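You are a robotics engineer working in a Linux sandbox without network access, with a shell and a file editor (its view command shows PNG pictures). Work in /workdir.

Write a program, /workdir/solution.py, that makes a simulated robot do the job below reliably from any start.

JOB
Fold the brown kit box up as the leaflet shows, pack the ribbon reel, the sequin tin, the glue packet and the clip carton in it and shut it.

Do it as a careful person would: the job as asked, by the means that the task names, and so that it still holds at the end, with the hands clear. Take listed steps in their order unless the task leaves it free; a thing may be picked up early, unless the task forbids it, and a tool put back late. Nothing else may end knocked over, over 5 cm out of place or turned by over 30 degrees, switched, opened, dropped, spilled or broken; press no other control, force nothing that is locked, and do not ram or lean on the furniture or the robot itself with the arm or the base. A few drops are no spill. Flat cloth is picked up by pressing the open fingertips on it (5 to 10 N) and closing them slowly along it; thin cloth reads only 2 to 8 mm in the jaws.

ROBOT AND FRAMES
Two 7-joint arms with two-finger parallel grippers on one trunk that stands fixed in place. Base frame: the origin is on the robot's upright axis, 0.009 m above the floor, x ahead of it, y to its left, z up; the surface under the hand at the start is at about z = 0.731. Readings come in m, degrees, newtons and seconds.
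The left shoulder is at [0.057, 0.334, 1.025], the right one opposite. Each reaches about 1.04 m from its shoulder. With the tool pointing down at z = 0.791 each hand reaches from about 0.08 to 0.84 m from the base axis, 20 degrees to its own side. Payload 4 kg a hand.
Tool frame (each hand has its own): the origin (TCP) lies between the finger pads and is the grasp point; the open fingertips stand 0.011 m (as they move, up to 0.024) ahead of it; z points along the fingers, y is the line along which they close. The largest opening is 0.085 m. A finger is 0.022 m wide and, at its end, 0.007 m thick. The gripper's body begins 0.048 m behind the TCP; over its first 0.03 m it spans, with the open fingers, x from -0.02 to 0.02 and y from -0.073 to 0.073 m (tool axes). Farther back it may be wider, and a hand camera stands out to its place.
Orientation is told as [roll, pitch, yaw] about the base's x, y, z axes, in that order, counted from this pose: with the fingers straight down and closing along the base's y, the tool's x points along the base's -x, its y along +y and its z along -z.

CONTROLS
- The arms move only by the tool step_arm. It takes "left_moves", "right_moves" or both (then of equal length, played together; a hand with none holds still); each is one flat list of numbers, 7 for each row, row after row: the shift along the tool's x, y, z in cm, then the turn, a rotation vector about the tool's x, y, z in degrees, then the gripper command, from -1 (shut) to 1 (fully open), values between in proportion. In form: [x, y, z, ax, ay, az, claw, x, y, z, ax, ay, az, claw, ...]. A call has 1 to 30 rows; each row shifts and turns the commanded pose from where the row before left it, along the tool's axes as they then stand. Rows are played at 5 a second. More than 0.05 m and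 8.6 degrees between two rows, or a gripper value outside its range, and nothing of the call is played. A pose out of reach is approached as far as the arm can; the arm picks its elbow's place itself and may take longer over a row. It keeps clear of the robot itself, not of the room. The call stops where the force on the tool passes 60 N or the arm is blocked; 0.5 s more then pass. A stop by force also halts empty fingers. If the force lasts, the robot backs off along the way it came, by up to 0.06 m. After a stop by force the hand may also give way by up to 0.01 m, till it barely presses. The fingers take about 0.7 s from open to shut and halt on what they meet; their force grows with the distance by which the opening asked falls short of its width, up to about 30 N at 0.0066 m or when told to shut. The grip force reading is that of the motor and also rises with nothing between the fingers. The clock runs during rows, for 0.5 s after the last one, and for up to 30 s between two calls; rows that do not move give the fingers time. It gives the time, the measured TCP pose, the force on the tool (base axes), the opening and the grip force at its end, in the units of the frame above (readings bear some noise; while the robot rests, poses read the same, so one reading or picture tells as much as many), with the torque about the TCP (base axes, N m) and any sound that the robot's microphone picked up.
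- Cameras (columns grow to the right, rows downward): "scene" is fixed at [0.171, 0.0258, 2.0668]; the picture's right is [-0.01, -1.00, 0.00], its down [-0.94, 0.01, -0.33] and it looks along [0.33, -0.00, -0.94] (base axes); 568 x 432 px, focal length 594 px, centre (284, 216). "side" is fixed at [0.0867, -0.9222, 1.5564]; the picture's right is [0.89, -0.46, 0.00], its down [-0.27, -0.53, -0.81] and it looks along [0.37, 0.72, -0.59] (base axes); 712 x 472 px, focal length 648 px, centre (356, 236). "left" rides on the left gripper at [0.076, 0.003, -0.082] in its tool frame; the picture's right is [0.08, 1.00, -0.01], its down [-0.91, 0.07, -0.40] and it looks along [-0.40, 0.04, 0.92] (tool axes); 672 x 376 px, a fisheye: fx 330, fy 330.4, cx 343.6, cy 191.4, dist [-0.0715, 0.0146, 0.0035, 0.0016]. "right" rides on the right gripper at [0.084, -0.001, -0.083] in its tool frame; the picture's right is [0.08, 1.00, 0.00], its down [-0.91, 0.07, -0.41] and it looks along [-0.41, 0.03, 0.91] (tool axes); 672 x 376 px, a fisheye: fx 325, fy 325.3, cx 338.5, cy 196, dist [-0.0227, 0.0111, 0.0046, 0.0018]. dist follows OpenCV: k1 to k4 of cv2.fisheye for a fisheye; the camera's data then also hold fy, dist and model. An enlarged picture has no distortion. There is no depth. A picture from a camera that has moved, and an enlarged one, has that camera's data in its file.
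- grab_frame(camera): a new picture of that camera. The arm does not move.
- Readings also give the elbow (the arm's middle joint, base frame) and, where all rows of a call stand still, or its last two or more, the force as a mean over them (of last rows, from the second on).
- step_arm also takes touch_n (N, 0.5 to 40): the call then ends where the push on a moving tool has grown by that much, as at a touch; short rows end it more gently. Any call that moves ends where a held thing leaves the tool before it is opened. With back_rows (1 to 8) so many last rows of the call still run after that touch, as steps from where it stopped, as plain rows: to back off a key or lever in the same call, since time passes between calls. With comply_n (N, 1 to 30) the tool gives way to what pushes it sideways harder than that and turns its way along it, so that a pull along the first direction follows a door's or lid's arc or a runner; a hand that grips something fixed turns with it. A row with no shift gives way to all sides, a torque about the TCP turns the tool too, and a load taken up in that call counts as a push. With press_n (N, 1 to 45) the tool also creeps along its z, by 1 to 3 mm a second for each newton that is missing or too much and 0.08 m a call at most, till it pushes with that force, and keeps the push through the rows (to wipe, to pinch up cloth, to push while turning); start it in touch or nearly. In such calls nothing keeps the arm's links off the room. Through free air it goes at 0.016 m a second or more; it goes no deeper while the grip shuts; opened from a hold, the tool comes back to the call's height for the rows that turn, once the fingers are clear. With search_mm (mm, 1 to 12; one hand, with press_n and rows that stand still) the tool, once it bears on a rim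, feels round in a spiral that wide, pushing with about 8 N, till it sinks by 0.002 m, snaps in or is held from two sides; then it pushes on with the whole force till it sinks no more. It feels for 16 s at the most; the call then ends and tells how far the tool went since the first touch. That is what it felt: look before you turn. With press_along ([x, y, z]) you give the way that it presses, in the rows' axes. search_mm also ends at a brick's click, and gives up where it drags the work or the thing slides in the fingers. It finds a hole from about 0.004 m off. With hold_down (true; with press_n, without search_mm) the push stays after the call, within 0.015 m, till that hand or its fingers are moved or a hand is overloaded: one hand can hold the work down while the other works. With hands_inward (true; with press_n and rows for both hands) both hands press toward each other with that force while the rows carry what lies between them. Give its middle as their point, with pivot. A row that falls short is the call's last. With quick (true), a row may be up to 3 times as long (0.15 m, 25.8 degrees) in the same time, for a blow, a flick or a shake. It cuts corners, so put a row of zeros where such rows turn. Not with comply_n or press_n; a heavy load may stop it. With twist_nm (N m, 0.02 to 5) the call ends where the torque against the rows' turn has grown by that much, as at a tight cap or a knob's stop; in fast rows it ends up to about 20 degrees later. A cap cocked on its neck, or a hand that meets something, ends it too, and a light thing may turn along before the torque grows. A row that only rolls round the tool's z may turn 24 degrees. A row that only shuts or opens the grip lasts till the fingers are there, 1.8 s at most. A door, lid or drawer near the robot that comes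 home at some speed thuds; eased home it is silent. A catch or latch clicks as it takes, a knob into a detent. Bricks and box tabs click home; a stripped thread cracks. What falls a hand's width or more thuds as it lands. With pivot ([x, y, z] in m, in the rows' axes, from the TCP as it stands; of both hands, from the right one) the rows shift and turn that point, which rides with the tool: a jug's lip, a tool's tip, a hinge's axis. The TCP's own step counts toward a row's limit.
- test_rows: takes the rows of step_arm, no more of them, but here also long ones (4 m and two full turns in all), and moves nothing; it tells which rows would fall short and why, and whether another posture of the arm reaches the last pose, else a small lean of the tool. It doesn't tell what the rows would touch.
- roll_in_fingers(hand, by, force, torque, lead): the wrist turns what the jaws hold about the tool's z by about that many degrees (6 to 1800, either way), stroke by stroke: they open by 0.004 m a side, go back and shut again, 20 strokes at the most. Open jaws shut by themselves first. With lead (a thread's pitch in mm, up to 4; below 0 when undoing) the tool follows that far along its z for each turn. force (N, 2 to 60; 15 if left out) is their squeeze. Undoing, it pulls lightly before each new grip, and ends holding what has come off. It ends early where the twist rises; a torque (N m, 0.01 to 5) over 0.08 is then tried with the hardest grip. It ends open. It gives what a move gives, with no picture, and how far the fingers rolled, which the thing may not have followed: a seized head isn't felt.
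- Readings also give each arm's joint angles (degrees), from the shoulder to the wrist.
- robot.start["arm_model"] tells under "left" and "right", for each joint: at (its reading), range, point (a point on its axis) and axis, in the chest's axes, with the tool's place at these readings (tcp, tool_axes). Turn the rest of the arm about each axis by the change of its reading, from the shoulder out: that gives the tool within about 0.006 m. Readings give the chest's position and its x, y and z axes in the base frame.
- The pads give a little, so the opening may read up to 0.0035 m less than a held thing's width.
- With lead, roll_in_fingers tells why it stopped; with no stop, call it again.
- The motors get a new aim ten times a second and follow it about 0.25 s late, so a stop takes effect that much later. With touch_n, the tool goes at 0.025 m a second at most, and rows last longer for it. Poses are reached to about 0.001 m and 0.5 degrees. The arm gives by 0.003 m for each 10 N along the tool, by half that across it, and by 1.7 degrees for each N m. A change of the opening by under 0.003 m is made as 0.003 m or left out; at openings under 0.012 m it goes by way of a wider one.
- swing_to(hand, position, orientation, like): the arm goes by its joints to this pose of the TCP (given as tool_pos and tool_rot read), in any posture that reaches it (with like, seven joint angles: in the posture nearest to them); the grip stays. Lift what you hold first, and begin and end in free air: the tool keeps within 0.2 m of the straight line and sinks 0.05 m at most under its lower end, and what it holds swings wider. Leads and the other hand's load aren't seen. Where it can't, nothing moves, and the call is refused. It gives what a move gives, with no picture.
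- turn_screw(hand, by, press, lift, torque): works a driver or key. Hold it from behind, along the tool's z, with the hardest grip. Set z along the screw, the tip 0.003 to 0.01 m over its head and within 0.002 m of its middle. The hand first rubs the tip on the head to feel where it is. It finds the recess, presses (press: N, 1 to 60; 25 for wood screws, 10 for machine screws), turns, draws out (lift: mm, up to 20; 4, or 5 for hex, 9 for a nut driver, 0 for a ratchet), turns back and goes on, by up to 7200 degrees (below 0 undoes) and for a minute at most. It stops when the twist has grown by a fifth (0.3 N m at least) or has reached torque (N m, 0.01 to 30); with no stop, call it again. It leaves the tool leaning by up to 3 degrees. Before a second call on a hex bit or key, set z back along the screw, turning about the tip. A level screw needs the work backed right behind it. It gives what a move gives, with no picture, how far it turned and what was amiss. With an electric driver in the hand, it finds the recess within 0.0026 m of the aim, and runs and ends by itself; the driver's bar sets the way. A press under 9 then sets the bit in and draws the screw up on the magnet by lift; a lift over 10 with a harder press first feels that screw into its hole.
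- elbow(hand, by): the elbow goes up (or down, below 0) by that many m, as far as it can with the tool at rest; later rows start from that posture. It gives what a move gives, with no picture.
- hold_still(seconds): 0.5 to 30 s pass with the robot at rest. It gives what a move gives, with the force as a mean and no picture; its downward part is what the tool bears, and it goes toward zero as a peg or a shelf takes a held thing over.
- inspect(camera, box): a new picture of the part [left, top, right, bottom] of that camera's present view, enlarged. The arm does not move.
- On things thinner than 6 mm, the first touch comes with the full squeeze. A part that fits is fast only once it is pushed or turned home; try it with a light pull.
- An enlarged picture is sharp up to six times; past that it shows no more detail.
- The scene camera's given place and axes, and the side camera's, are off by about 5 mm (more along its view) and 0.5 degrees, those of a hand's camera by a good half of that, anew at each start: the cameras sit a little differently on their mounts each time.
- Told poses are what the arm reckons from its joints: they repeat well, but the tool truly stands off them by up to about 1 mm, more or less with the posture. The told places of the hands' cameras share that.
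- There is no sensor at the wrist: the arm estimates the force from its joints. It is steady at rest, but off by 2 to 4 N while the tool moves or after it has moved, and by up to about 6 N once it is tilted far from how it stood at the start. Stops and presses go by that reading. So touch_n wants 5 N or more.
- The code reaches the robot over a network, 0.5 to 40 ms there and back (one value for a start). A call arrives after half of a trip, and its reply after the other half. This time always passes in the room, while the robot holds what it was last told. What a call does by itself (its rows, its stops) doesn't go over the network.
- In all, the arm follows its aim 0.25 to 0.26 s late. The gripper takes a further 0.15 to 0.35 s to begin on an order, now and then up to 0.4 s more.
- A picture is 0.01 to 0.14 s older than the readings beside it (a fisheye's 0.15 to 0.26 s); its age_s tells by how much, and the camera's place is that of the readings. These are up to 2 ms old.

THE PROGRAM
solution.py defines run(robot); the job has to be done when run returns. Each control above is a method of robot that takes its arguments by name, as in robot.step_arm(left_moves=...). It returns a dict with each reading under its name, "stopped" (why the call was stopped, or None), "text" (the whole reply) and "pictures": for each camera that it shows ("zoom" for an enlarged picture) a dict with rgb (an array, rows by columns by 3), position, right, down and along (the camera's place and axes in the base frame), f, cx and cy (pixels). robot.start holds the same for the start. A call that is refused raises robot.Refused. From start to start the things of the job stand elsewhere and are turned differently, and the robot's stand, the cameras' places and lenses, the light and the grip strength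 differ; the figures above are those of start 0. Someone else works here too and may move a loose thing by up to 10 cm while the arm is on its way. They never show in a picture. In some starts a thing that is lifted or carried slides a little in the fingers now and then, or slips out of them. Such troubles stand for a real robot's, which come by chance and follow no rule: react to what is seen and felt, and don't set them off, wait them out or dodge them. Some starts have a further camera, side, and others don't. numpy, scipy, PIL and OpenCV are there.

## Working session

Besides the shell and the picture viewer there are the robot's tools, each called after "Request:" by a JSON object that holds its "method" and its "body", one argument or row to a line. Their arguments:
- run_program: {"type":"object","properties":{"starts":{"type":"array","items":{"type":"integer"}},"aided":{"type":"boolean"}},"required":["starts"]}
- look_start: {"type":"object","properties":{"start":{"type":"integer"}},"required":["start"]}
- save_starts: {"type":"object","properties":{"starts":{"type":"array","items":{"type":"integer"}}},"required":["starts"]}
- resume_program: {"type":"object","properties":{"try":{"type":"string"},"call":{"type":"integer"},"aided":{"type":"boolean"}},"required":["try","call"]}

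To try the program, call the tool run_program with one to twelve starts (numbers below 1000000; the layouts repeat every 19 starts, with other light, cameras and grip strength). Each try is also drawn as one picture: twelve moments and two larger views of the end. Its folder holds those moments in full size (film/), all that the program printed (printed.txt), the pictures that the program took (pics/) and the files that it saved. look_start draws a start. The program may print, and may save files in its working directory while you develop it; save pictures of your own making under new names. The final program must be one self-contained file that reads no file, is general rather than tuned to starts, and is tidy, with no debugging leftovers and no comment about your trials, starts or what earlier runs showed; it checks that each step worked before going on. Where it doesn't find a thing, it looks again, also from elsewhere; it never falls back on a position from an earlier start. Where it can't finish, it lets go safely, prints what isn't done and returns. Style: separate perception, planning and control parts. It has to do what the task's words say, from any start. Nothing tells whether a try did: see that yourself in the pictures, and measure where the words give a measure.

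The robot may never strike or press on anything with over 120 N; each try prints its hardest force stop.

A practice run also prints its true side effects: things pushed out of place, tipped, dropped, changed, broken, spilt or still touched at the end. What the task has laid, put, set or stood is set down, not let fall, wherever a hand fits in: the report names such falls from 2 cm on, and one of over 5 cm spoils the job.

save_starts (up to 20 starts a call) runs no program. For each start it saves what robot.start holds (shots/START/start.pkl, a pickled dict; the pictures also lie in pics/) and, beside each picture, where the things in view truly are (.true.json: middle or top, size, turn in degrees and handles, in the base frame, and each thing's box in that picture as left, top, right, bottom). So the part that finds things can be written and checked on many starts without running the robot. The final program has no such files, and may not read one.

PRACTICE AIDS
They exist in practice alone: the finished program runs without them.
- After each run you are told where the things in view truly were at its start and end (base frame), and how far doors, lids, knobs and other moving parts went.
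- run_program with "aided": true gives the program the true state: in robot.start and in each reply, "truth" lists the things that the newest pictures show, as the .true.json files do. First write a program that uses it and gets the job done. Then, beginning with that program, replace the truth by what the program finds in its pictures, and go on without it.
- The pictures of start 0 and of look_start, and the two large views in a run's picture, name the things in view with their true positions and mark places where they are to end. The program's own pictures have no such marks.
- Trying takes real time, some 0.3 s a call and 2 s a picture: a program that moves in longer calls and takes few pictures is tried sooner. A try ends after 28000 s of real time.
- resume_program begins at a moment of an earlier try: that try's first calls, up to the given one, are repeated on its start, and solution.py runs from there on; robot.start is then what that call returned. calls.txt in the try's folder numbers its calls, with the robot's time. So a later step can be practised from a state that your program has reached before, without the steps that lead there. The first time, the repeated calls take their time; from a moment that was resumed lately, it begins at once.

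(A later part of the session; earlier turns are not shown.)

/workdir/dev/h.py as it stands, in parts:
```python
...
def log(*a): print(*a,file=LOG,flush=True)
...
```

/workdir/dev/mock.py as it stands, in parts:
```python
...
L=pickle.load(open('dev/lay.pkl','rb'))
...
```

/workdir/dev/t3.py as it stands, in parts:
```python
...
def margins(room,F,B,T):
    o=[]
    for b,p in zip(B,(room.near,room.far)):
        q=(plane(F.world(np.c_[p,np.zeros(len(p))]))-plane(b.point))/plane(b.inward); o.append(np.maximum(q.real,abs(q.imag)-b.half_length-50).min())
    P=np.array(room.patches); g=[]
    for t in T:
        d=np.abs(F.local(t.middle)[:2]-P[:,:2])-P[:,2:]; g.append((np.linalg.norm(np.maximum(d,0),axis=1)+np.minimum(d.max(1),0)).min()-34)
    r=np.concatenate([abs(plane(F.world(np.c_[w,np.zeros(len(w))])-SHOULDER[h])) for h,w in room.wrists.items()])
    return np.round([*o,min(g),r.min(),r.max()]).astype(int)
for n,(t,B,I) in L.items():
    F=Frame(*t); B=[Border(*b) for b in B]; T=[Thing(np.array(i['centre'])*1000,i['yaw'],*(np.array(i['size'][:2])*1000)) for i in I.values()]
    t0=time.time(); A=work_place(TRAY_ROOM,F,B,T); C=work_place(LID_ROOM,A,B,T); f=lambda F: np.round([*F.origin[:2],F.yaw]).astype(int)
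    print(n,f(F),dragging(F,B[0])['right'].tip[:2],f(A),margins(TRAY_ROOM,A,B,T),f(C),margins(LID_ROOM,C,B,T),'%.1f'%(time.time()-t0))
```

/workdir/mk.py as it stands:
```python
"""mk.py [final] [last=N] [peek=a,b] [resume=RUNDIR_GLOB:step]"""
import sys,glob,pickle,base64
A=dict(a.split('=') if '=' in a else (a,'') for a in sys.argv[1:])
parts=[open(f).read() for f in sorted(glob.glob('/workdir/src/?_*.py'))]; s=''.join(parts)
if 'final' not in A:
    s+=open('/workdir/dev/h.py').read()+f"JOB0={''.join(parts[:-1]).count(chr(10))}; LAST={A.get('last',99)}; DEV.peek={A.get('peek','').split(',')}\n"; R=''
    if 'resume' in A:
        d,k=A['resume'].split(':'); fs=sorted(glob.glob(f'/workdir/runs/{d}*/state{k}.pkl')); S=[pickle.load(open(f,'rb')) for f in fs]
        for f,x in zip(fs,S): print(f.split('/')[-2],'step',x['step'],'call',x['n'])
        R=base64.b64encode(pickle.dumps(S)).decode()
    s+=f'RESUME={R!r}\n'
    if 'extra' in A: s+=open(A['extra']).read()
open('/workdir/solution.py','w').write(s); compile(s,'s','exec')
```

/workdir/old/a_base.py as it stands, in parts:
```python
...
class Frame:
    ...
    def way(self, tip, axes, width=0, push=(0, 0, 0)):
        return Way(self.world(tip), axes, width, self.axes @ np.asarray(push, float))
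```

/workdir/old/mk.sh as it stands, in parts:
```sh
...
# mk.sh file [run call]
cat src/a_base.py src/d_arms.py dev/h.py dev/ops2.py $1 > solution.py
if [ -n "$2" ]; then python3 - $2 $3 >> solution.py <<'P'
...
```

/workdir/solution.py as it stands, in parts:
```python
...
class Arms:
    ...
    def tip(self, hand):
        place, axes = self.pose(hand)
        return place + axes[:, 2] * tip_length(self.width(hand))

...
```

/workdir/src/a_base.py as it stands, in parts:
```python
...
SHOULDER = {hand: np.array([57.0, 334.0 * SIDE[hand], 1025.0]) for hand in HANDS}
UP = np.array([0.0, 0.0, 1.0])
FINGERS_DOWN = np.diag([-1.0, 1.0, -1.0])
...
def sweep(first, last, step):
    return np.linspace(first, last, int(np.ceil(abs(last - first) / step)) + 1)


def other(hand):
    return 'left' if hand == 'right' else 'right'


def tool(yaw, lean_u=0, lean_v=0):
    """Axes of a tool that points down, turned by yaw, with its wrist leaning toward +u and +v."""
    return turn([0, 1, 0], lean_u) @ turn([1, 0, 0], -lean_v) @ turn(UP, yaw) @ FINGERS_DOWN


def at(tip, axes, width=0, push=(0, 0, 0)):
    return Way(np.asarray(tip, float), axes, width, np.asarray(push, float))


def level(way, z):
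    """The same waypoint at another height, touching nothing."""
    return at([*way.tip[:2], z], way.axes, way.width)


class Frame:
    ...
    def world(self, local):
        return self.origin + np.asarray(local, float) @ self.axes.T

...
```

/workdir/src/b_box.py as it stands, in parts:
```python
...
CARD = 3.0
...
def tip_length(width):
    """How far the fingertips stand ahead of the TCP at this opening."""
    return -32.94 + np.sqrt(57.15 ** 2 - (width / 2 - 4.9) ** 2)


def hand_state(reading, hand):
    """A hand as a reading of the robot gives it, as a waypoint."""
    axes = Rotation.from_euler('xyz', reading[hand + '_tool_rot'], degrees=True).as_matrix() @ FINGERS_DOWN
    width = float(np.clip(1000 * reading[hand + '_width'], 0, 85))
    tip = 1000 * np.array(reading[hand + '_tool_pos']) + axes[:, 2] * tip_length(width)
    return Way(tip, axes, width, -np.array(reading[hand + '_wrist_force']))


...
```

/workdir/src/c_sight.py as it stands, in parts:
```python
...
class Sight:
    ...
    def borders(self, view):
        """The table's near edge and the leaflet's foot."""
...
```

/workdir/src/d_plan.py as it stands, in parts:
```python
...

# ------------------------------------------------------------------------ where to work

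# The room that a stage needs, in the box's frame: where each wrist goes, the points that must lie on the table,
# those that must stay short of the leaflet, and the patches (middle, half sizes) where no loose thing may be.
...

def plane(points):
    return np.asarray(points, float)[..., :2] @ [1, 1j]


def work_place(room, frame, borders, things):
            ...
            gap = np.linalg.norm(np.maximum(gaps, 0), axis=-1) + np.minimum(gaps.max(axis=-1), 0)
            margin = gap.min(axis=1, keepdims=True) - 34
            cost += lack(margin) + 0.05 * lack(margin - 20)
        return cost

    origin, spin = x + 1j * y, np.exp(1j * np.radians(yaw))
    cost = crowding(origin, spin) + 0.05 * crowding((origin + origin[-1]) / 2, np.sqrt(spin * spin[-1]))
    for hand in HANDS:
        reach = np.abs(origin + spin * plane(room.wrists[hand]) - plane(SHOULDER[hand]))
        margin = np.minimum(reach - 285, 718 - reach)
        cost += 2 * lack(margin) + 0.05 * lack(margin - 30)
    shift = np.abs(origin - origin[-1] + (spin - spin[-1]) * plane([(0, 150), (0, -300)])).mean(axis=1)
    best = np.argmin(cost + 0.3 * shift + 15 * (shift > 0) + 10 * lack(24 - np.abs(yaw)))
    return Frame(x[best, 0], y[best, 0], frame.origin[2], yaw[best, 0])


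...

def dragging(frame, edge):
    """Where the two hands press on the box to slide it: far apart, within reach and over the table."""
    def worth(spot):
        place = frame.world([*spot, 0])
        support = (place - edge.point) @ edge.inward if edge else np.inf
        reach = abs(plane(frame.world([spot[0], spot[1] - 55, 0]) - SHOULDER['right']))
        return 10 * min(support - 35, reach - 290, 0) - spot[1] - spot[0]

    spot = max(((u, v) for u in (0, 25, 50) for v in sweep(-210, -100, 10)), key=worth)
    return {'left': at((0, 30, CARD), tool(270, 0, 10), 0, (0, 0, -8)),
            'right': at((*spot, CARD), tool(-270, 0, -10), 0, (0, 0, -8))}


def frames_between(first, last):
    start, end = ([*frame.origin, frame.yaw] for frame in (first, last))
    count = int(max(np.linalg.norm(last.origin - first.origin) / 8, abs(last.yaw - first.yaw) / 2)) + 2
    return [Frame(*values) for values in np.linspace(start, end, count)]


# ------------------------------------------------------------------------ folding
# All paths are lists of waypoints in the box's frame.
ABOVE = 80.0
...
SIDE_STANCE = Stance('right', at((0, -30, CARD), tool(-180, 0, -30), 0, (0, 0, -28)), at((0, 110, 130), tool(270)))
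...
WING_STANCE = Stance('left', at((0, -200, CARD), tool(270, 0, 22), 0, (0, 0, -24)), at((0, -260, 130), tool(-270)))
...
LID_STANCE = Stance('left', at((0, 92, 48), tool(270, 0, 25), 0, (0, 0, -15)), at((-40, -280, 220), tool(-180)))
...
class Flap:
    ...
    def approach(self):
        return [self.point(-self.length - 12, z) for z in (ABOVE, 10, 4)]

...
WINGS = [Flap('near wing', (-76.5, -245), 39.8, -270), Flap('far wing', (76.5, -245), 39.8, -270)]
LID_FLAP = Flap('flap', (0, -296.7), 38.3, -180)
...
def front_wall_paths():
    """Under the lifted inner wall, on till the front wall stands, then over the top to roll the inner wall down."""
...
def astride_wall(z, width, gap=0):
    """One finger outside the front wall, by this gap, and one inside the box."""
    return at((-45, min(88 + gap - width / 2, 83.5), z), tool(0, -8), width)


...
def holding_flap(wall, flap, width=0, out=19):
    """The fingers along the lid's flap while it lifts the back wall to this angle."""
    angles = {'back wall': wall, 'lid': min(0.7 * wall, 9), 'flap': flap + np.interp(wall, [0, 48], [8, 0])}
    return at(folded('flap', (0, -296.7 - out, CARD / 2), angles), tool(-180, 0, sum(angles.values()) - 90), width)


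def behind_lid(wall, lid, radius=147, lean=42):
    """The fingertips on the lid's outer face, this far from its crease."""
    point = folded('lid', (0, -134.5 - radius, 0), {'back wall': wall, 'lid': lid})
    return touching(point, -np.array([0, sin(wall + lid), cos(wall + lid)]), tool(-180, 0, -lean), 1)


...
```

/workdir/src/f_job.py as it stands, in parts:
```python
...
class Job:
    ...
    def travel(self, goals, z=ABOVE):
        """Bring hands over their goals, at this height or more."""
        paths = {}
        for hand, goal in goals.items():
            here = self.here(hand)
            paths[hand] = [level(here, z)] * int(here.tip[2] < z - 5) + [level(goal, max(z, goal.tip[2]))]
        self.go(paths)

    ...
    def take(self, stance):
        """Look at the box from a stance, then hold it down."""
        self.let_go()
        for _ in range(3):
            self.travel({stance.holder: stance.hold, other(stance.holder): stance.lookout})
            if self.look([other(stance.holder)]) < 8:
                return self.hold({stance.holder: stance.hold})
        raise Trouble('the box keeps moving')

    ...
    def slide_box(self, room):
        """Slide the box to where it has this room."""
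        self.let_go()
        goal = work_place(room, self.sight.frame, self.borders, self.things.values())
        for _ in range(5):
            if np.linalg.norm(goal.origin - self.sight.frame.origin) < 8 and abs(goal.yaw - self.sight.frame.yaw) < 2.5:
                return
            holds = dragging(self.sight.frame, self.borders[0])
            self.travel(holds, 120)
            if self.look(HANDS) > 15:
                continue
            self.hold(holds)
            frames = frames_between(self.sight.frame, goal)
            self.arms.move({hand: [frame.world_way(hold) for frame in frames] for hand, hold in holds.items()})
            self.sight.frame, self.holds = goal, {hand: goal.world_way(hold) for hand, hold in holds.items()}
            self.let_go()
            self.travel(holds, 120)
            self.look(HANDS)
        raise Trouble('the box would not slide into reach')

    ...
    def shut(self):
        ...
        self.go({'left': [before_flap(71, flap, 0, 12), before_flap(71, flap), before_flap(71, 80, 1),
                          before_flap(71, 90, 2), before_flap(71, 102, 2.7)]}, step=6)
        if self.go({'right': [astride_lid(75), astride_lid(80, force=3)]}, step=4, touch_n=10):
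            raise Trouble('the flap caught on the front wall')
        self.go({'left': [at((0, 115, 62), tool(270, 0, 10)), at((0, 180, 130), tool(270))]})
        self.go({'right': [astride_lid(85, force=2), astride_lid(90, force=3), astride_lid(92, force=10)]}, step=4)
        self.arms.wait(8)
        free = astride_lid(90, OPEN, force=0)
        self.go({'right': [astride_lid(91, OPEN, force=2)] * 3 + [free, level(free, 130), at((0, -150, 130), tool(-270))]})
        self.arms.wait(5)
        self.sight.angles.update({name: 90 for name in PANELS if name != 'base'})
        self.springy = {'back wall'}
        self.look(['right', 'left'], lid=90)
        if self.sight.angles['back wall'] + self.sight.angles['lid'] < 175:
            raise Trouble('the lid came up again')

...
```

```bash
cd /workdir && python3 - <<'P'
s=open('src/d_plan.py').read()
h=s.index('# ------------------------------------------------------------------------ where to work'); f=s.index('# ------------------------------------------------------------------------ folding')
where=s[h:f]; s=s[:h]+s[f:]+where
a=s.index('# The room that a stage needs'); b=s.index('def plane(')
s=s[:a]+'''# The room that a stage needs, in the box's frame: each hand's outermost poses, the points that must lie on the table,
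# those that must stay short of the leaflet, and the patches (middle, half sizes) where no loose thing may be.
Room = namedtuple('Room', 'poses near far patches')
LID_PATCHES = [(0, -110, 82, 25), (0, -220, 117, 70), (0, -315, 68, 20)]
TRAY_ROOM = Room(
    {'left': [at((u, v, ABOVE), tool(270)) for u, v in ((-145, 20), (145, 20), (-125, 130), (125, 130))] + front_wall_paths()[0],
     'right': [at((u, -120, ABOVE), tool(-270)) for u in (-125, 125)] + [SIDE_STANCE.hold, astride_wall(85, 15)]},
    [(-152, 20), (-85, -135), (-80, 190)], [(180, 20), (155, 130), (155, -130), (130, -272)],
    [(0, 0, 137, 142), (0, 20, 156, 15), (0, 165, 78, 25), (22, 205, 36, 23)] + LID_PATCHES)
LID_ROOM = Room(
    {'left': [WING_STANCE.hold, LID_STANCE.hold, at((30, 20, 100), tool(180))],
     'right': [wing.approach()[0] for wing in WINGS] + [at((u, v, 68), tool(270)) for u, v in ((152, -160), (112, -85))]
     + [holding_flap(55, 72), holding_flap(0, 60), at((0, -350, 50), behind_lid(0, 0).axes)]},
    [(-140, -245), (-90, 90), (-15, -365)], [(170, -245), (175, -160), (175, -375), (100, 90)],
    [(0, 0, 85, 90), (0, -245, 148, 15), (0, -352, 15, 20)] + LID_PATCHES)


'''+s[b:]
s=s.replace('''        reach = np.abs(origin + spin * plane(room.wrists[hand]) - plane(SHOULDER[hand]))
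        margin = np.minimum(reach - 285, 718 - reach)''','''        wrists = np.array([wrist(way) for way in room.poses[hand]])
        reach = np.hypot(np.abs(origin + spin * plane(wrists) - plane(SHOULDER[hand])),
                         frame.origin[2] + wrists[:, 2] - SHOULDER[hand][2])
        margin = np.minimum(reach - WRIST_REACH[0], WRIST_REACH[1] - reach)''')
a=s.index('def dragging('); b=s.index('def frames_between')
s=s[:a]+'''def dragging(frame, goal, edge):
    """Where the two hands press on the box to slide it: far apart, within reach and over the table."""
    def worth(way):
        support = (frame.world(way.tip) - edge.point) @ edge.inward if edge else np.inf
        reach = min(np.linalg.norm(place.world(wrist(way)) - SHOULDER['right']) for place in (frame, goal))
        return 10 * min(support - 35, reach - WRIST_REACH[0], 0) - way.tip[0] - way.tip[1]

    choice = [at((u, v, CARD), tool(-270, 0, -10), 0, (0, 0, -8)) for u in (0, 25) for v in sweep(-210, -110, 10)]
    return {'left': at((0, 30, CARD), tool(270, 0, 10), 0, (0, 0, -8)), 'right': max(choice, key=worth)}


'''+s[b:]
open('src/d_plan.py','w').write(s)
s=open('src/b_box.py').read()
s=s.replace('''def hand_state(''','''def wrist(way):
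    return way.tip - way.axes[:, 2] * (310 + tip_length(way.width))


def hand_state(''')
open('src/b_box.py','w').write(s)
s=open('src/a_base.py').read()
s=s.replace("UP = np.array","WRIST_REACH = (285, 725)\nUP = np.array")
open('src/a_base.py','w').write(s)
s=open('src/f_job.py').read()
s=s.replace("dragging(self.sight.frame, self.borders[0])","dragging(self.sight.frame, goal, self.borders[0])")
s=s.replace("            self.travel({stance.holder: stance.hold, other(stance.holder): stance.lookout})\n","            self.travel({other(stance.holder): stance.lookout})\n            self.travel({stance.holder: stance.hold})\n")
s=s.replace("level(free, 130)","level(free, ABOVE)")
open('src/f_job.py','w').write(s)
s=open('dev/t3.py').read()
s=s.replace("abs(plane(F.world(np.c_[w,np.zeros(len(w))])-SHOULDER[h])) for h,w in room.wrists.items()","np.linalg.norm(F.world([wrist(x) for x in w])-SHOULDER[h],axis=1) for h,w in room.poses.items()").replace("dragging(F,B[0])","dragging(F,A,B[0])").replace("in L.items()","in list(L.items())[8:]")
open('dev/t3.py','w').write(s)
P
python3 dev/t3.py; python3 dev/mock.py $(seq 0 18) | grep -v "link2 link2\|The box\|calls"
```

```text
0 [594 102  -3] [   0. -210.] [552  50   3] [ 18  57  21 415 699] [552  50   3] [ 43  23  27 420 703] 0.3
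1 [425 105 -24] [   0. -210.] [425 105 -24] [ 21  45  18 312 646] [464 129  -9] [ 24   5  20 334 690] 0.3
2 [464 128 -41] [   0. -190.] [464 129 -24] [ 33  25  25 339 690] [488 137   6] [ 59  27  22 415 704] 0.3
3 [509  63   1] [   0. -210.] [496  66   3] [ 14  16  24 362 650] [504  74  -9] [ 10  17  61 360 676] 0.3
4 [480 219  10] [   0. -210.] [496 193   0] [ 10  27   6 336 710] [448 185  18] [  4  17   0 332 724] 0.3
5 [566  78 -23] [   0. -210.] [544  74 -24] [ 22  51  12 424 706] [552  66  -9] [ 17   8  26 394 703] 0.3
6 [571 144 -11] [   0. -210.] [528 114  -9] [ 30  19  16 397 682] [496 122   0] [ 19  15  15 397 699] 0.3
7 [478 134 -10] [   0. -210.] [478 134 -10] [ 66  15   8 347 673] [478 134 -10] [ 27  33  49 335 704] 0.3
8 [495  38  -8] [   0. -210.] [512  26 -18] [ 16   8  15 423 697] [552  66   0] [ 40  34  14 418 700] 0.3
9 [525  90  -6] [   0. -210.] [504  66   6] [ 27  12   7 366 665] [472 106   3] [ 37  22  14 375 669] 0.3
10 [458  40  11] [   0. -210.] [440  26  15] [ 43  22  17 337 615] [424  34  12] [ 75  17  20 332 611] 0.3
11 [513 107   2] [   0. -210.] [536  90 -24] [ 24  54  14 411 696] [504 106  12] [ 24  14   6 403 712] 0.3
12 [586  27   1] [   0. -210.] [544  18   9] [ 24  19  16 418 694] [544  18   9] [ 73  10  16 426 705] 0.3
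13 [373 -49  -5] [   0. -210.] [416 -69 -12] [ 51  14   8 306 666] [440  50 -12] [ 45   1   6 300 621] 0.3
14 [609  18   2] [   0. -210.] [544 -29  18] [ 14  22  20 434 698] [528  -5  12] [ 47  19  17 419 693] 0.3
15 [503  14 -26] [   0. -210.] [464  11 -21] [ 59  19  19 373 667] [496  11  -9] [ 34  18  19 325 627] 0.3
16 [540  69  13] [   0. -210.] [544  66   6] [ 14  36  12 401 701] [496  90  15] [ 18  33  13 384 708] 0.3
17 [443  17 -13] [  25. -210.] [408 -37 -21] [ 21  22   9 302 651] [472  58  -3] [ 57  16  14 341 640] 0.3
18 [434  99 -50] [   0. -140.] [464  90 -24] [ 43  23  20 354 656] [472 137  -3] [ 29  13  11 383 699] 0.3
start 0
start 1
start 2
  fold_front:215 -3.5 arm arm 6 reach 468..679
  fold_front:217 -1.5 arm arm 0 reach 668..677
  fold_front:224 -1.9 arm arm 2 reach 514..691
start 3
start 4
start 5
  fold_front:215 -33.5 arm arm 6 reach 490..678
  fold_front:217 -32.2 arm arm 0 reach 668..677
  fold_front:218 -12.1 arm arm 8 reach 667..680
  fold_front:220 -7.4 arm arm 0 reach 642..645
  fold_front:221 5.8 arm arm 2 reach 680..683
  fold_front:222 7.1 arm arm 0 reach 680..680
  fold_front:224 -30.4 arm arm 2 reach 527..689
start 6
  fold_front:215 9.8 arm arm 6 reach 523..672
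start 7
start 8
  fold_front:215 0.9 arm arm 6 reach 449..612
  fold_front:217 1.4 arm arm 0 reach 601..611
  fold_front:224 4.0 arm arm 2 reach 482..624
start 9
start 10
start 11
  fold_front:215 -31.0 arm arm 6 reach 493..686
  fold_front:217 -29.4 arm arm 0 reach 676..684
  fold_front:218 -8.2 arm arm 8 reach 675..688
  fold_front:220 -4.0 arm arm 0 reach 630..633
  fold_front:221 8.9 arm arm 2 reach 687..690
  fold_front:224 -27.9 arm arm 2 reach 532..697
start 12
start 13
  lift:148 fold:159 fold_wings:238 reach 275..514
  lift:151 fold:159 fold_wings:238 reach 274..514
  fold:163 fold_wings:238 reach 272..514
start 14
start 15
start 16
start 17
start 18
  fold_front:215 1.5 arm arm 6 reach 440..645
  fold_front:217 3.1 arm arm 0 reach 634..644
  fold_front:224 3.5 arm arm 2 reach 485..657
```

```bash
cd /workdir && python3 - <<'P'
s=open('src/d_plan.py').read()
s=s.replace('''TRAY_ROOM = Room(
    {'left': [at((u, v, ABOVE), tool(270)) for u, v in ((-145, 20), (145, 20), (-125, 130), (125, 130))] + front_wall_paths()[0],''','''# Where the left arm could reach this far ahead of the front wall, it comes at that wall clear of the right arm.
ELBOW_ROOM = at((165, 515, 0), tool(180))
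TRAY_ROOM = Room(
    {'left': [at((u, v, ABOVE), tool(270)) for u, v in ((-145, 20), (145, 20), (-125, 130), (125, 130))]
     + front_wall_paths()[0] + [ELBOW_ROOM],''')
s=s.replace("[wing.approach()[0] for wing in WINGS] + [at((u, v, 68), tool(270)) for u, v in ((152, -160), (112, -85))]\n","[way for flap in (*WINGS, LID_FLAP) for way in flap.approach()]\n     + [at((u, v, 68), tool(270)) for u, v in ((152, -160), (112, -85))]\n")
open('src/d_plan.py','w').write(s)
P
python3 dev/t3.py | awk 'NR==2||NR==3||NR==6||NR==9||NR==12||NR==14||NR==19'; python3 dev/mock.py 2 5 6 8 11 13 18 | grep -v "link2 link2\|The box\|calls"; python3 mk.py last=3 peek=fold_front
```

```text
1 [425 105 -24] [   0. -210.] [440  98 -12] [ 24  30  19 323 693] [456 129  -9] [ 16  13  18 326 685] 0.2
2 [464 128 -41] [   0. -190.] [472 129  -6] [ 37  36  18 340 699] [480 137   6] [ 51  35  20 391 699] 0.3
5 [566  78 -23] [   0. -210.] [544  50   0] [ 10   9   6 411 695] [520  58  -3] [ 11  15  21 360 670] 0.3
8 [495  38  -8] [   0. -210.] [536  11  15] [ 21  12  14 418 695] [536  11  15] [ 67  32  14 428 715] 0.3
11 [513 107   2] [   0. -210.] [528  90  15] [ -1   3  -3 372 720] [496 114  12] [ 16  23   3 395 709] 0.3
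13 [373 -49  -5] [   0. -210.] [416 -69 -12] [ 51  14   8 306 666] [464  58 -15] [ 56   0   4 296 644] 0.3
18 [434  99 -50] [   0. -140.] [480  98  -6] [ 44  14   5 351 693] [456 145  -3] [ 13  16  18 358 696] 0.3
start 2
start 5
start 6
start 8
start 11
start 13
start 18
```

Request:
{"method": "run_program", "body": {
  "starts": [0,2,5,13],
  "aided": true
}}

```text
start 0: the program did not end by itself; ended at 17988 s after 24275 calls; force stops 0; side effects: kit box front is still touched; kit box inner is still touched; picture: runs/046_start0/film.png
truly, at the start (base frame, m): brown kit box middle [0.594, 0.102, 0.732], turned 177.0 degrees; ribbon reel middle [0.512, 0.345, 0.74], turned -66.0 degrees; brown kit box inside top [0.594, 0.1, 0.734], turned 177.0 degrees; sequin tin middle [0.617, 0.333, 0.74], turned -93.0 degrees; glue packet middle [0.485, -0.352, 0.74], turned -113.0 degrees; clip carton middle [0.649, -0.341, 0.739], turned -75.0 degrees; brown kit box lid flap middle [0.58, -0.215, 0.732], turned to 0.0 degrees (shut 90.0, open 0.0); brown kit box right lid wing middle [0.489, -0.113, 0.732], turned to 0.0 degrees (shut 90.0, open 0.0); brown kit box lid middle [0.585, -0.114, 0.732], turned to 0.0 degrees (shut 90.0, open 0.0); brown kit box right front ear middle [0.494, 0.219, 0.732], turned to -0.0 degrees (shut 90.0, open 0.0); brown kit box left lid wing middle [0.68, -0.121, 0.732], turned to 0.0 degrees (shut 90.0, open 0.0); brown kit box right back ear middle [0.484, -0.003, 0.732], turned to 0.0 degrees (shut 90.0, open 0.0); brown kit box inner wall middle [0.602, 0.267, 0.732], turned to 0.0 degrees (shut 90.0, open 0.0); brown kit box wall top middle [0.6, 0.24, 0.732], turned to -0.0 degrees (shut 90.0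, open 0.0); brown kit box back wall middle [0.589, -0.009, 0.732], turned to -0.0 degrees (shut 90.0, open 0.0); brown kit box front wall middle [0.599, 0.213, 0.732], turned to -0.0 degrees (shut 90.0, open 0.0)
truly, at the end (base frame, m): brown kit box middle [0.551, 0.052, 0.889], turned 178.0 degrees; ribbon reel middle [0.512, 0.345, 0.74], turned -66.0 degrees; brown kit box inside top [0.551, 0.05, 0.89], turned 178.0 degrees; sequin tin middle [0.617, 0.333, 0.74], turned -93.0 degrees; glue packet middle [0.485, -0.352, 0.74], turned -113.0 degrees; clip carton middle [0.649, -0.341, 0.739], turned -75.0 degrees; brown kit box right front ear middle [0.508, 0.137, 0.924], turned to 89.6 degrees (shut 90.0, open 0.0); brown kit box wall top middle [0.565, 0.135, 0.937], turned to 72.4 degrees (shut 90.0, open 0.0); brown kit box inner wall middle [0.56, 0.132, 0.914], turned to 107.8 degrees (shut 90.0, open 0.0); brown kit box front wall middle [0.559, 0.138, 0.912], turned to 89.9 degrees (shut 90.0, open 0.0); brown kit box left front ear middle [0.611, 0.133, 0.902], turned to 89.6 degrees (shut 90.0, open 0.0); brown kit box right side middle [0.476, 0.055, 0.93], turned to 88.4 degrees (shut 90.0, open 0.0); brown kit box left side middle [0.636, 0.049, 0.895], turned to 88.4 degrees (shut 90.0, open 0.0); brown kit box right back ear middle [0.498, -0.035, 0.925], turned to 77.2 degrees (shut 90.0, open 0.0); brown kit box left back ear middle [0.607, -0.04, 0.901], turned to 76.4 degrees (shut 90.0, open 0.0); brown kit box back wall middle [0.546, -0.059, 0.888], turned to -2.8 degrees (shut 90.0, open 0.0)
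truly, parts that move: brown kit box lid flap turns from 90 (shut) to 0 (open) degrees: 0 at the start, 0 to 0 on the way, 0 at the end; brown kit box right lid wing turns from 90 (shut) to 0 (open) degrees: 0 at the start, 0 to 0 on the way, 0 at the end; brown kit box lid turns from 90 (shut) to 0 (open) degrees: 0 at the start, 0 to 0 on the way, -0 at the end; brown kit box right front ear turns from 90 (shut) to 0 (open) degrees: -0 at the start, -7 to 171.1 on the way, 89.6 at the end; brown kit box left lid wing turns from 90 (shut) to 0 (open) degrees: 0 at the start, 0 to 0 on the way, 0 at the end; brown kit box right back ear turns from 90 (shut) to 0 (open) degrees: 0 at the start, -7 to 157.1 on the way, 77.2 at the end; brown kit box inner wall turns from 90 (shut) to 0 (open) degrees: 0 at the start, 0 to 125.3 on the way, 107.8 at the end; brown kit box wall top turns from 90 (shut) to 0 (open) degrees: -0 at the start, -0 to 82.2 on the way, 72.4 at the end
Stopped: stopped in row 5 (right hand): the held thing left the tool; the commanded pose is now the measured one. Not done: fold the front wall.

start 2: the program ran to its end; ended at 239 s after 159 calls; force stops 0; side effects: none; picture: runs/046_start2/film.png
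truly, at the start (base frame, m): brown kit box middle [0.464, 0.129, 0.75], turned 139.0 degrees; ribbon reel middle [0.392, 0.374, 0.757], turned -100.0 degrees; brown kit box inside top [0.463, 0.127, 0.751], turned 139.0 degrees; sequin tin middle [0.503, 0.413, 0.758], turned -72.0 degrees; glue packet middle [0.439, -0.256, 0.758], turned -85.0 degrees; clip carton middle [0.59, -0.278, 0.757], turned -80.0 degrees; brown kit box left back ear middle [0.472, -0.024, 0.75], turned to 0.0 degrees (shut 90.0, open 0.0); brown kit box left lid wing middle [0.393, -0.1, 0.75], turned to 0.0 degrees (shut 90.0, open 0.0); brown kit box left side middle [0.544, 0.06, 0.75], turned to -0.0 degrees (shut 90.0, open 0.0); brown kit box right front ear middle [0.457, 0.283, 0.75], turned to -0.0 degrees (shut 90.0, open 0.0); brown kit box inner wall middle [0.572, 0.254, 0.75], turned to 0.0 degrees (shut 90.0, open 0.0); brown kit box back wall middle [0.392, 0.045, 0.75], turned to -0.0 degrees (shut 90.0, open 0.0); brown kit box lid middle [0.323, -0.035, 0.75], turned to -0.0 degrees (shut 90.0, open 0.0); brown kit box wall top middle [0.554, 0.233, 0.75], turned to -0.0 degrees (shut 90.0, open 0.0); brown kit box front wall middle [0.536, 0.213, 0.75], turned to -0.0 degrees (shut 90.0, open 0.0); brown kit box lid flap middle [0.257, -0.112, 0.75], turned to -0.0 degrees (shut 90.0, open 0.0)
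truly, at the end (base frame, m): brown kit box middle [0.474, 0.131, 0.75], turned 172.0 degrees; ribbon reel middle [0.392, 0.374, 0.757], turned -100.0 degrees; brown kit box inside top [0.474, 0.13, 0.751], turned 172.0 degrees; sequin tin middle [0.503, 0.413, 0.758], turned -72.0 degrees; glue packet middle [0.439, -0.256, 0.758], turned -85.0 degrees; clip carton middle [0.59, -0.278, 0.757], turned -80.0 degrees; brown kit box inner wall middle [0.489, 0.242, 0.813], turned to 64.0 degrees (shut 90.0, open 0.0); brown kit box left front ear middle [0.541, 0.21, 0.777], turned to 82.2 degrees (shut 90.0, open 0.0); brown kit box wall top middle [0.49, 0.25, 0.789], turned to 1.3 degrees (shut 90.0, open 0.0); brown kit box right side middle [0.39, 0.143, 0.774], turned to 82.1 degrees (shut 90.0, open 0.0); brown kit box right back ear middle [0.405, 0.054, 0.777], turned to 83.8 degrees (shut 90.0, open 0.0); brown kit box left side middle [0.558, 0.12, 0.774], turned to 82.0 degrees (shut 90.0, open 0.0); brown kit box right front ear middle [0.43, 0.225, 0.777], turned to 83.5 degrees (shut 90.0, open 0.0); brown kit box front wall middle [0.487, 0.233, 0.768], turned to 50.3 degrees (shut 90.0, open 0.0); brown kit box left back ear middle [0.52, 0.036, 0.777], turned to 79.0 degrees (shut 90.0, open 0.0); brown kit box back wall middle [0.459, 0.022, 0.75], turned to -0.0 degrees (shut 90.0, open 0.0)
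truly, parts that move: brown kit box left back ear turns from 90 (shut) to 0 (open) degrees: 0 at the start, -7.3 to 154.4 on the way, 79 at the end; brown kit box left lid wing turns from 90 (shut) to 0 (open) degrees: 0 at the start, 0 to 0.1 on the way, 0.1 at the end; brown kit box left side turns from 90 (shut) to 0 (open) degrees: -0 at the start, -0 to 138 on the way, 82 at the end; brown kit box right front ear turns from 90 (shut) to 0 (open) degrees: -0 at the start, -7.5 to 162.9 on the way, 83.5 at the end; brown kit box inner wall turns from 90 (shut) to 0 (open) degrees: 0 at the start, 0 to 114.5 on the way, 64 at the end; brown kit box back wall turns from 90 (shut) to 0 (open) degrees: -0 at the start, -0 to -0 on the way, -0 at the end; brown kit box lid turns from 90 (shut) to 0 (open) degrees: -0 at the start, -0 to -0 on the way, -0 at the end; brown kit box wall top turns from 90 (shut) to 0 (open) degrees: -0 at the start, -0.2 to 14.6 on the way, 1.3 at the end
Stopped: a pose was out of reach. Not done: fold the front wall.

start 5: the program ran to its end; ended at 235 s after 159 calls; force stops 0; side effects: none; picture: runs/046_start5/film.png
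truly, at the start (base frame, m): brown kit box middle [0.566, 0.078, 0.733], turned 157.0 degrees; ribbon reel middle [0.589, 0.318, 0.74], turned -81.0 degrees; brown kit box inside top [0.565, 0.077, 0.734], turned 157.0 degrees; sequin tin middle [0.649, 0.34, 0.742], turned -97.0 degrees; glue packet middle [0.446, -0.397, 0.74], turned -134.0 degrees; clip carton middle [0.59, -0.331, 0.74], turned -83.0 degrees; brown kit box right front ear middle [0.513, 0.223, 0.733], turned to -0.0 degrees (shut 90.0, open 0.0); brown kit box right side middle [0.469, 0.12, 0.733], turned to 0.0 degrees (shut 90.0, open 0.0); brown kit box left lid wing middle [0.568, -0.161, 0.733], turned to 0.0 degrees (shut 90.0, open 0.0); brown kit box front wall middle [0.609, 0.18, 0.733], turned to -0.0 degrees (shut 90.0, open 0.0); brown kit box lid middle [0.481, -0.121, 0.733], turned to 0.0 degrees (shut 90.0, open 0.0); brown kit box wall top middle [0.62, 0.205, 0.733], turned to -0.0 degrees (shut 90.0, open 0.0); brown kit box inner wall middle [0.631, 0.23, 0.733], turned to 0.0 degrees (shut 90.0, open 0.0); brown kit box lid flap middle [0.442, -0.214, 0.733], turned to 0.0 degrees (shut 90.0, open 0.0); brown kit box back wall middle [0.523, -0.024, 0.733], turned to -0.0 degrees (shut 90.0, open 0.0); brown kit box left back ear middle [0.62, -0.065, 0.733], turned to 0.0 degrees (shut 90.0, open 0.0)
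truly, at the end (base frame, m): brown kit box middle [0.551, 0.05, 0.733], turned 177.0 degrees; ribbon reel middle [0.512, 0.34, 0.74], turned -75.0 degrees; brown kit box inside top [0.551, 0.049, 0.734], turned 177.0 degrees; sequin tin middle [0.649, 0.34, 0.742], turned -97.0 degrees; glue packet middle [0.446, -0.397, 0.74], turned -134.0 degrees; clip carton middle [0.59, -0.331, 0.74], turned -83.0 degrees; brown kit box inner wall middle [0.558, 0.165, 0.797], turned to 56.5 degrees (shut 90.0, open 0.0); brown kit box left front ear middle [0.613, 0.134, 0.761], turned to 82.9 degrees (shut 90.0, open 0.0); brown kit box wall top middle [0.558, 0.17, 0.772], turned to 1.2 degrees (shut 90.0, open 0.0); brown kit box right front ear middle [0.5, 0.14, 0.761], turned to 84.2 degrees (shut 90.0, open 0.0); brown kit box right side middle [0.467, 0.055, 0.757], turned to 82.0 degrees (shut 90.0, open 0.0); brown kit box left side middle [0.636, 0.046, 0.757], turned to 81.5 degrees (shut 90.0, open 0.0); brown kit box front wall middle [0.557, 0.152, 0.751], turned to 50.1 degrees (shut 90.0, open 0.0); brown kit box right back ear middle [0.488, -0.033, 0.76], turned to 82.8 degrees (shut 90.0, open 0.0); brown kit box left back ear middle [0.605, -0.04, 0.76], turned to 80.7 degrees (shut 90.0, open 0.0); brown kit box back wall middle [0.545, -0.06, 0.733], turned to -0.0 degrees (shut 90.0, open 0.0)
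truly, parts that move: brown kit box right front ear turns from 90 (shut) to 0 (open) degrees: -0 at the start, -7.2 to 164.6 on the way, 84.2 at the end; brown kit box right side turns from 90 (shut) to 0 (open) degrees: 0 at the start, 0 to 138 on the way, 82 at the end; brown kit box left lid wing turns from 90 (shut) to 0 (open) degrees: 0 at the start, 0 to 0.1 on the way, 0.1 at the end; brown kit box front wall turns from 90 (shut) to 0 (open) degrees: -0 at the start, -0.1 to 90.8 on the way, 50.1 at the end; brown kit box lid turns from 90 (shut) to 0 (open) degrees: 0 at the start, 0 to 0 on the way, -0 at the end; brown kit box wall top turns from 90 (shut) to 0 (open) degrees: -0 at the start, -0 to 13.8 on the way, 1.2 at the end; brown kit box inner wall turns from 90 (shut) to 0 (open) degrees: 0 at the start, 0 to 106.8 on the way, 56.5 at the end; brown kit box lid flap turns from 90 (shut) to 0 (open) degrees: 0 at the start, 0 to 0 on the way, 0 at the end
Stopped: a pose was out of reach. Not done: fold the front wall.

start 13: the program ran to its end; ended at 194 s after 103 calls; force stops 0; side effects: none; picture: runs/046_start13/film.png
truly, at the start (base frame, m): brown kit box middle [0.373, -0.049, 0.748], turned 175.0 degrees; ribbon reel middle [0.38, 0.196, 0.756], turned -91.0 degrees; brown kit box inside top [0.373, -0.05, 0.749], turned 175.0 degrees; sequin tin middle [0.483, 0.193, 0.756], turned -134.0 degrees; glue packet middle [0.317, -0.467, 0.756], turned -84.0 degrees; clip carton middle [0.434, -0.461, 0.755], turned -71.0 degrees; brown kit box front wall middle [0.382, 0.062, 0.748], turned to -0.0 degrees (shut 90.0, open 0.0); brown kit box wall top middle [0.384, 0.089, 0.748], turned to -0.0 degrees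 (shut 90.0, open 0.0); brown kit box inner wall middle [0.386, 0.116, 0.748], turned to 0.0 degrees (shut 90.0, open 0.0); brown kit box right front ear middle [0.277, 0.072, 0.748], turned to -0.0 degrees (shut 90.0, open 0.0); brown kit box left front ear middle [0.487, 0.055, 0.748], turned to -0.0 degrees (shut 90.0, open 0.0); brown kit box right side middle [0.267, -0.04, 0.748], turned to 0.0 degrees (shut 90.0, open 0.0); brown kit box left side middle [0.478, -0.057, 0.748], turned to 0.0 degrees (shut 90.0, open 0.0); brown kit box left lid wing middle [0.45, -0.275, 0.748], turned to 0.0 degrees (shut 90.0, open 0.0); brown kit box lid flap middle [0.347, -0.365, 0.748], turned to 0.0 degrees (shut 90.0, open 0.0); brown kit box back wall middle [0.364, -0.159, 0.748], turned to -0.0 degrees (shut 90.0, open 0.0)
truly, at the end (base frame, m): brown kit box middle [0.408, -0.073, 0.748], turned 167.0 degrees; ribbon reel middle [0.38, 0.196, 0.756], turned -91.0 degrees; brown kit box inside top [0.408, -0.075, 0.749], turned 167.0 degrees; sequin tin middle [0.483, 0.193, 0.756], turned -134.0 degrees; glue packet middle [0.317, -0.467, 0.756], turned -84.0 degrees; clip carton middle [0.434, -0.461, 0.755], turned -71.0 degrees; brown kit box right front ear middle [0.35, 0.055, 0.772], turned to -0.6 degrees (shut 90.0, open 0.0); brown kit box right side middle [0.325, -0.054, 0.772], turned to 82.6 degrees (shut 90.0, open 0.0); brown kit box front wall middle [0.433, 0.035, 0.748], turned to 0.1 degrees (shut 90.0, open 0.0); brown kit box wall top middle [0.439, 0.061, 0.748], turned to -0.0 degrees (shut 90.0, open 0.0); brown kit box right back ear middle [0.301, -0.162, 0.772], turned to -0.7 degrees (shut 90.0, open 0.0); brown kit box inner wall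 middle [0.445, 0.088, 0.748], turned to -0.0 degrees (shut 90.0, open 0.0); brown kit box back wall middle [0.383, -0.181, 0.748], turned to -0.0 degrees (shut 90.0, open 0.0); brown kit box left front ear middle [0.536, 0.013, 0.748], turned to 0.0 degrees (shut 90.0, open 0.0); brown kit box left side middle [0.511, -0.097, 0.748], turned to 0.0 degrees (shut 90.0, open 0.0); brown kit box left back ear middle [0.486, -0.204, 0.748], turned to 0.1 degrees (shut 90.0, open 0.0)
truly, parts that move: brown kit box front wall turns from 90 (shut) to 0 (open) degrees: -0 at the start, -0 to 0.1 on the way, 0.1 at the end; brown kit box wall top turns from 90 (shut) to 0 (open) degrees: -0 at the start, -0 to -0 on the way, -0 at the end; brown kit box inner wall turns from 90 (shut) to 0 (open) degrees: 0 at the start, 0 to 0 on the way, -0 at the end; brown kit box right front ear turns from 90 (shut) to 0 (open) degrees: -0 at the start, -9.3 to -0 on the way, -0.6 at the end; brown kit box left front ear turns from 90 (shut) to 0 (open) degrees: -0 at the start, -0 to -0 on the way, 0 at the end; brown kit box right side turns from 90 (shut) to 0 (open) degrees: 0 at the start, 0 to 139 on the way, 82.6 at the end; brown kit box left side turns from 90 (shut) to 0 (open) degrees: 0 at the start, 0 to 0 on the way, 0 at the end; brown kit box left lid wing turns from 90 (shut) to 0 (open) degrees: 0 at the start, 0 to 0.1 on the way, 0.1 at the end
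Stopped: the far side would not stay up. Not done: fold the sides, fold the ears, fold the front wall.
```

```bash
cd /workdir; grep -n "fit\|==\|scene\| z \|FAILED" runs/046_start0/log.txt | head -30 | cut -c1-150; awk '/== 3/{f=1} f' runs/046_start0/log.txt | head -26 | cut -c1-170; tail -1 runs/046_start0/calls.txt | cut -c1-300; du -sh runs/046_start0
```

```text
1:== 0 find the blank call 0 t=0
3:  #3 fit 1.00 585.5,113.0,-2.0 
12:  #20 fit 0.99 594.8,100.4,-2.9 
13:  z 730.6 None
14:  #20 scene ribbon reel: 513.0,343.0,-90.0,51.4,51.4
15:  #20 scene sequin tin: 617.0,329.0,45.0,52.3,49.5
16:  #20 scene glue packet: 482.1,-348.8,67.4,48.6,41.2
17:  #20 scene clip carton: 643.3,-337.5,-75.1,55.1,36.6
18:== 1 fold the sides call 21 t=33
20:  #25 fit 0.97 595.3,99.8,-2.9 err 1.3,-2.6,-0.3
26:  #33 fit 0.98 561.5,57.5,0.9 err 1.6,-2.1,-0.4
28:  #37 fit 0.98 561.4,57.4,0.9 err 1.5,-2.2,-0.4
34:  #45 fit 0.98 555.7,52.6,2.0 err 1.3,-1.8,-0.4
37:  #49 fit 1.00 555.0,54.7,1.9 err 0.5,0.2,-0.4
49:  #62 fit 1.00 556.4,54.8,1.3 err 0.4,0.4,-0.5 S-=84(+2)
59:  #73 fit 0.99 554.7,54.3,2.3 err 1.1,0.1,-0.6 S+=83(+2) S-=83(+1)
60:== 2 fold the ears call 74 t=120
67:  #81 fit 1.00 554.8,54.3,2.5 err 1.3,0.0,-0.4 FE+=70(-14) S+=82(+2) S-=83(+1)
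74:  #88 fit 1.00 563.6,47.9,-2.3 err 1.0,0.3,-0.4 S+=82(+2) FE-=64(-28) S-=74(+1)
78:  #93 fit 0.99 559.1,49.1,-1.8 err 0.9,-2.3,-0.2 S+=82(+2) S-=74
87:  #102 fit 0.99 558.2,49.1,-1.7 err -0.0,-2.4,-0.1 BE+=84(+5) S+=79(+2) S-=75(+2)
94:  #109 fit 0.99 558.8,49.0,-1.8 err 0.4,-2.4,-0.2 S+=80(+2) BE-=93(+13) S-=83(+2)
95:== 3 fold the front wall call 110 t=177
100:  #116 fit 0.99 558.6,51.2,-2.0 err 0.2,-0.3,-0.4 S+=81(+3) S-=82(+1)
118:FAILED Trouble('stopped in row 5 (right hand): the held thing left the tool; the commanded pose is now the measured one') 
== 3 fold the front wall call 110 t=177
#111 let_go:41 |l 0,10,79
#112 take:48 |l -41,160,129
#113 take:49 |r -0,-53,89
#114 take:49 |r -1,-30,81
  #116 fit 0.99 558.6,51.2,-2.0 err 0.2,-0.3,-0.4 S+=81(+3) S-=82(+1)
#117 hold:35 |r -0.5,-29.5,12.6
#118 hold:36 |r -1.3,-30.3,3.1 f=2,1,-29
#119 lift:147 |l -0,199,80
#120 lift:148 |l -0.8,198.5,4.1
#121 lift:151 |l -0.8,193.1,0.2 f=-1,-15,-7 |r -1.4,-30.3,3.1 f=2,9,-30
#122 lift:151 |l -0.6,166.5,42.2 f=-1,-11,-10
#123 lift:151 |l -0.2,207.3,57.0 |r -1.3,-30.3,3.1 f=2,1,-28
#124 fold_front:209 |l 44.6,207.0,4.9 T: C=25
#126 fold_front:211 |l 44,71,79 T: A=90 B=7 C=39 FE+=90
#128 fold_front:212 |l 44.7,53.2,58.8 f=2,0,-14 T: A=93 B=13 C=74 FE+=102 FE-=106
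#130 let_go:41 |r -2,-31,81
#131 fold_front:214 |l 45.0,53.7,54.6 f=9,4,-31 T: C=82 S+=80 FE-=103
#133 fold_front:215 |l 45.0,54.8,51.6 f=7,4,-26 |r -47,56,87 w=49.9 g=0 SHORT rightd 0.0 degrees) T: A=92 B=12 C=90 S+=82 S-=82 FE+=100 FE-=102
#135 fold_front:217 |l 45.1,59.0,37.6 f=-1,2,-6 |r -44.3,69.7,25.1 w=49.9 g=0 T: A=90 C=120 S+=85 S-=85 FE+=90 FE-=90
#137 fold_front:218 |l 44.1,61.7,34.4 |r -45.3,82.1,23.4 w=19.5 g=23 T: B=32 C=125 S+=86 S-=86
#139 fold_front:220 |l 44.8,82.2,54.7 f=1,-1,-28 |r -45.3,82.7,23.4 w=15.2 g=3 T: B=53 C=114 S+=88 S-=88
#141 fold_front:221 |l 44.9,82.8,53.0 |r -44.5,84.8,14.5 w=9.7 g=30 STOP stopped in row 5 (right hand): the held thing left the tool; the commanded pose is now the SOUND 
FAILED Trouble('stopped in row 5 (right hand): the held thing left the tool; the commanded pose is now the measured one') 
#143 withdraw:361 |l 46,83,216 |r -45,84,179 f=0,-1,4 w=9.7 g=30 SHORT rightd 0.0 degrees)
#144 withdraw:361 SHORT rightd 0.0 degrees)
24275 17988.1 s step_arm
40M	runs/046_start0
```

```bash
cd /workdir && for s in 2 5; do echo "-- $s"; awk '/fold_front/{f=1} f' runs/046_start$s/log.txt | cut -c1-170; done; echo; awk '/== 1/{f=1} f' runs/046_start13/log.txt | head -44 | cut -c1-150
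```

```text
-- 2
#148 fold_front:209 |l 46.7,206.6,5.9 T: C=24
#150 fold_front:211 |l 44,71,79 T: A=88 B=7 C=39 S-=81 FE+=89 FE-=89
#152 fold_front:212 |l 44.3,52.8,55.6 f=3,-0,-8 T: A=91 B=12 C=83 FE+=94 FE-=94
#154 let_go:41 |l 44.2,53.2,53.9 f=2,-0,-5 |r -2,-31,80
#155 fold_front:214 |l 44.4,56.6,46.0 f=5,4,-18 T: A=89 B=13 C=103 S+=81 FE+=90 FE-=90
#157 fold_front:215 |l 44.5,58.8,40.6 f=2,2,-9 |r -47,-7,93 w=49.9 g=0 SHORT rightd 0.0 degrees) T: B=15 C=114 S+=84 S-=84
FAILED Trouble('a pose was out of reach') 
#159 withdraw:361 |l 45,59,215 |r -47,-7,216 w=49.9 g=0
== end t=239
-- 5
#148 fold_front:209 |l 45.3,206.2,4.9 T: C=25
#150 fold_front:211 |l 45,71,81 T: A=88 B=7 C=40 S+=79 FE+=89 FE-=89
#152 fold_front:212 |l 43.8,53.6,55.1 f=1,0,-6 T: A=91 B=13 C=83 S-=81 FE+=92 FE-=92
#154 let_go:41 |r -1,-30,80
#155 fold_front:214 |l 44.5,55.5,48.1 f=6,4,-18 T: B=11 C=100 S+=81 FE+=90 FE-=91
#157 fold_front:215 |l 44.7,57.8,44.0 f=4,3,-12 |r -47,31,89 w=49.6 g=0 SHORT rightd 0.0 degrees) T: A=89 B=14 C=107 S+=82 S-=82 FE+=90 FE-=90
FAILED Trouble('a pose was out of reach') 
#159 withdraw:361 |l 46,58,215 |r -47,31,216 w=49.6 g=0
== end t=235

== 1 fold the sides call 21 t=30
#22 slide_box:134 |l -0,29,120 |r 0,-210,120
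  #25 fit 0.99 373.0,-51.1,-4.8 err 0.2,-2.6,-0.1
#26 hold:35 |l 0.3,29.9,11.2 |r 0.3,-209.8,11.6
#27 hold:36 |l 0.1,30.2,4.5 f=1,2,-9 |r -0.1,-209.8,4.2 f=-0,-1,-9
#28 slide_box:139 |l 47.4,9.0,4.5 f=7,-4,-10 |r 6.5,-227.6,4.2 f=-1,-4,-8
#29 let_go:41 |l -0,29,80 |r 1,-210,80
#30 slide_box:142 |l -1,29,120 |r 0,-210,120
  #33 fit 0.98 403.9,-71.1,-11.4 err -0.3,-2.8,0.0
#34 slide_box:134 |l -1,29,120 |r 0,-210,120
  #37 fit 0.98 403.9,-70.8,-11.4 err -0.2,-2.6,-0.0
#38 hold:35 |l 0.0,29.5,12.1 |r 0.6,-210.0,11.9
#39 hold:36 |l 0.2,29.8,4.6 f=1,1,-11 |r 0.7,-209.8,4.1 f=-2,0,-8
#40 slide_box:139 |l 11.6,27.1,4.4 f=7,-2,-13 |r 0.3,-212.5,4.4 f=-2,-3,-9
#41 let_go:41 |l -0,30,80 |r 0,-210,80
#42 slide_box:142 |l -0,29,121 |r 0,-210,119
  #45 fit 0.98 410.4,-74.8,-13.4 err -0.4,-2.6,-0.0
#46 take:48 |l -0,110,130
#47 take:49 |r 0,-30,79
  #49 fit 1.00 410.9,-71.7,-13.3 err 0.1,0.4,0.1
#50 hold:35 |r 0.3,-29.2,11.2
#51 hold:36 |r -0.2,-29.8,3.2 f=-3,-5,-18
#52 lift:147 |l -141,21,79
#53 lift:148 |l -140.7,20.8,2.9
#54 lift:151 |l -133.1,20.8,0.0 f=20,1,-5 |r -2.3,-31.0,3.3 f=-13,-3,-22
#55 lift:151 |l -98.8,20.9,44.5 f=9,0,-13 |r -3.0,-32.1,3.2 f=-6,-2,-21
#56 lift:151 |l -149.0,20.1,53.9
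#57 fold:163 |l -63.2,19.2,23.0 f=8,2,-3
#59 fold:165 |l -126.4,19.6,22.4
#60 fold:166 |l -0,109,131
#62 look:70 left T: S-=80 FE-=-1 BE-=-1
  #62 fit 0.97 412.9,-74.2,-14.7 err -0.1,0.4,-0.1 S-=82(+1)
#63 fold:161 |l -150,20,80
#64 fold:163 |l -64.2,19.9,22.2 f=11,-1,-3
#66 fold:165 |l -126.8,20.3,22.7
#67 fold:166 |l -0,109,131
#69 look:70 left T: S-=83
  #69 fit 0.99 413.9,-74.3,-15.0 err 0.2,0.8,-0.1 S-=84(+1)
#70 lift:147 |l 141,19,80
#71 lift:148 |l 140.6,17.7,5.7
#72 lift:151 |l 130.2,21.9,-0.1 f=-17,-1,-10 |r -4.1,-31.7,3.1 f=10,2,-18
#73 lift:151 |l 87.2,21.5,32.4 |r -2.5,-32.2,3.1 f=-1,2,-18
#74 lift:151 |l 148.9,19.6,53.1
#75 fold:163 |l 57.4,20.7,19.9
```

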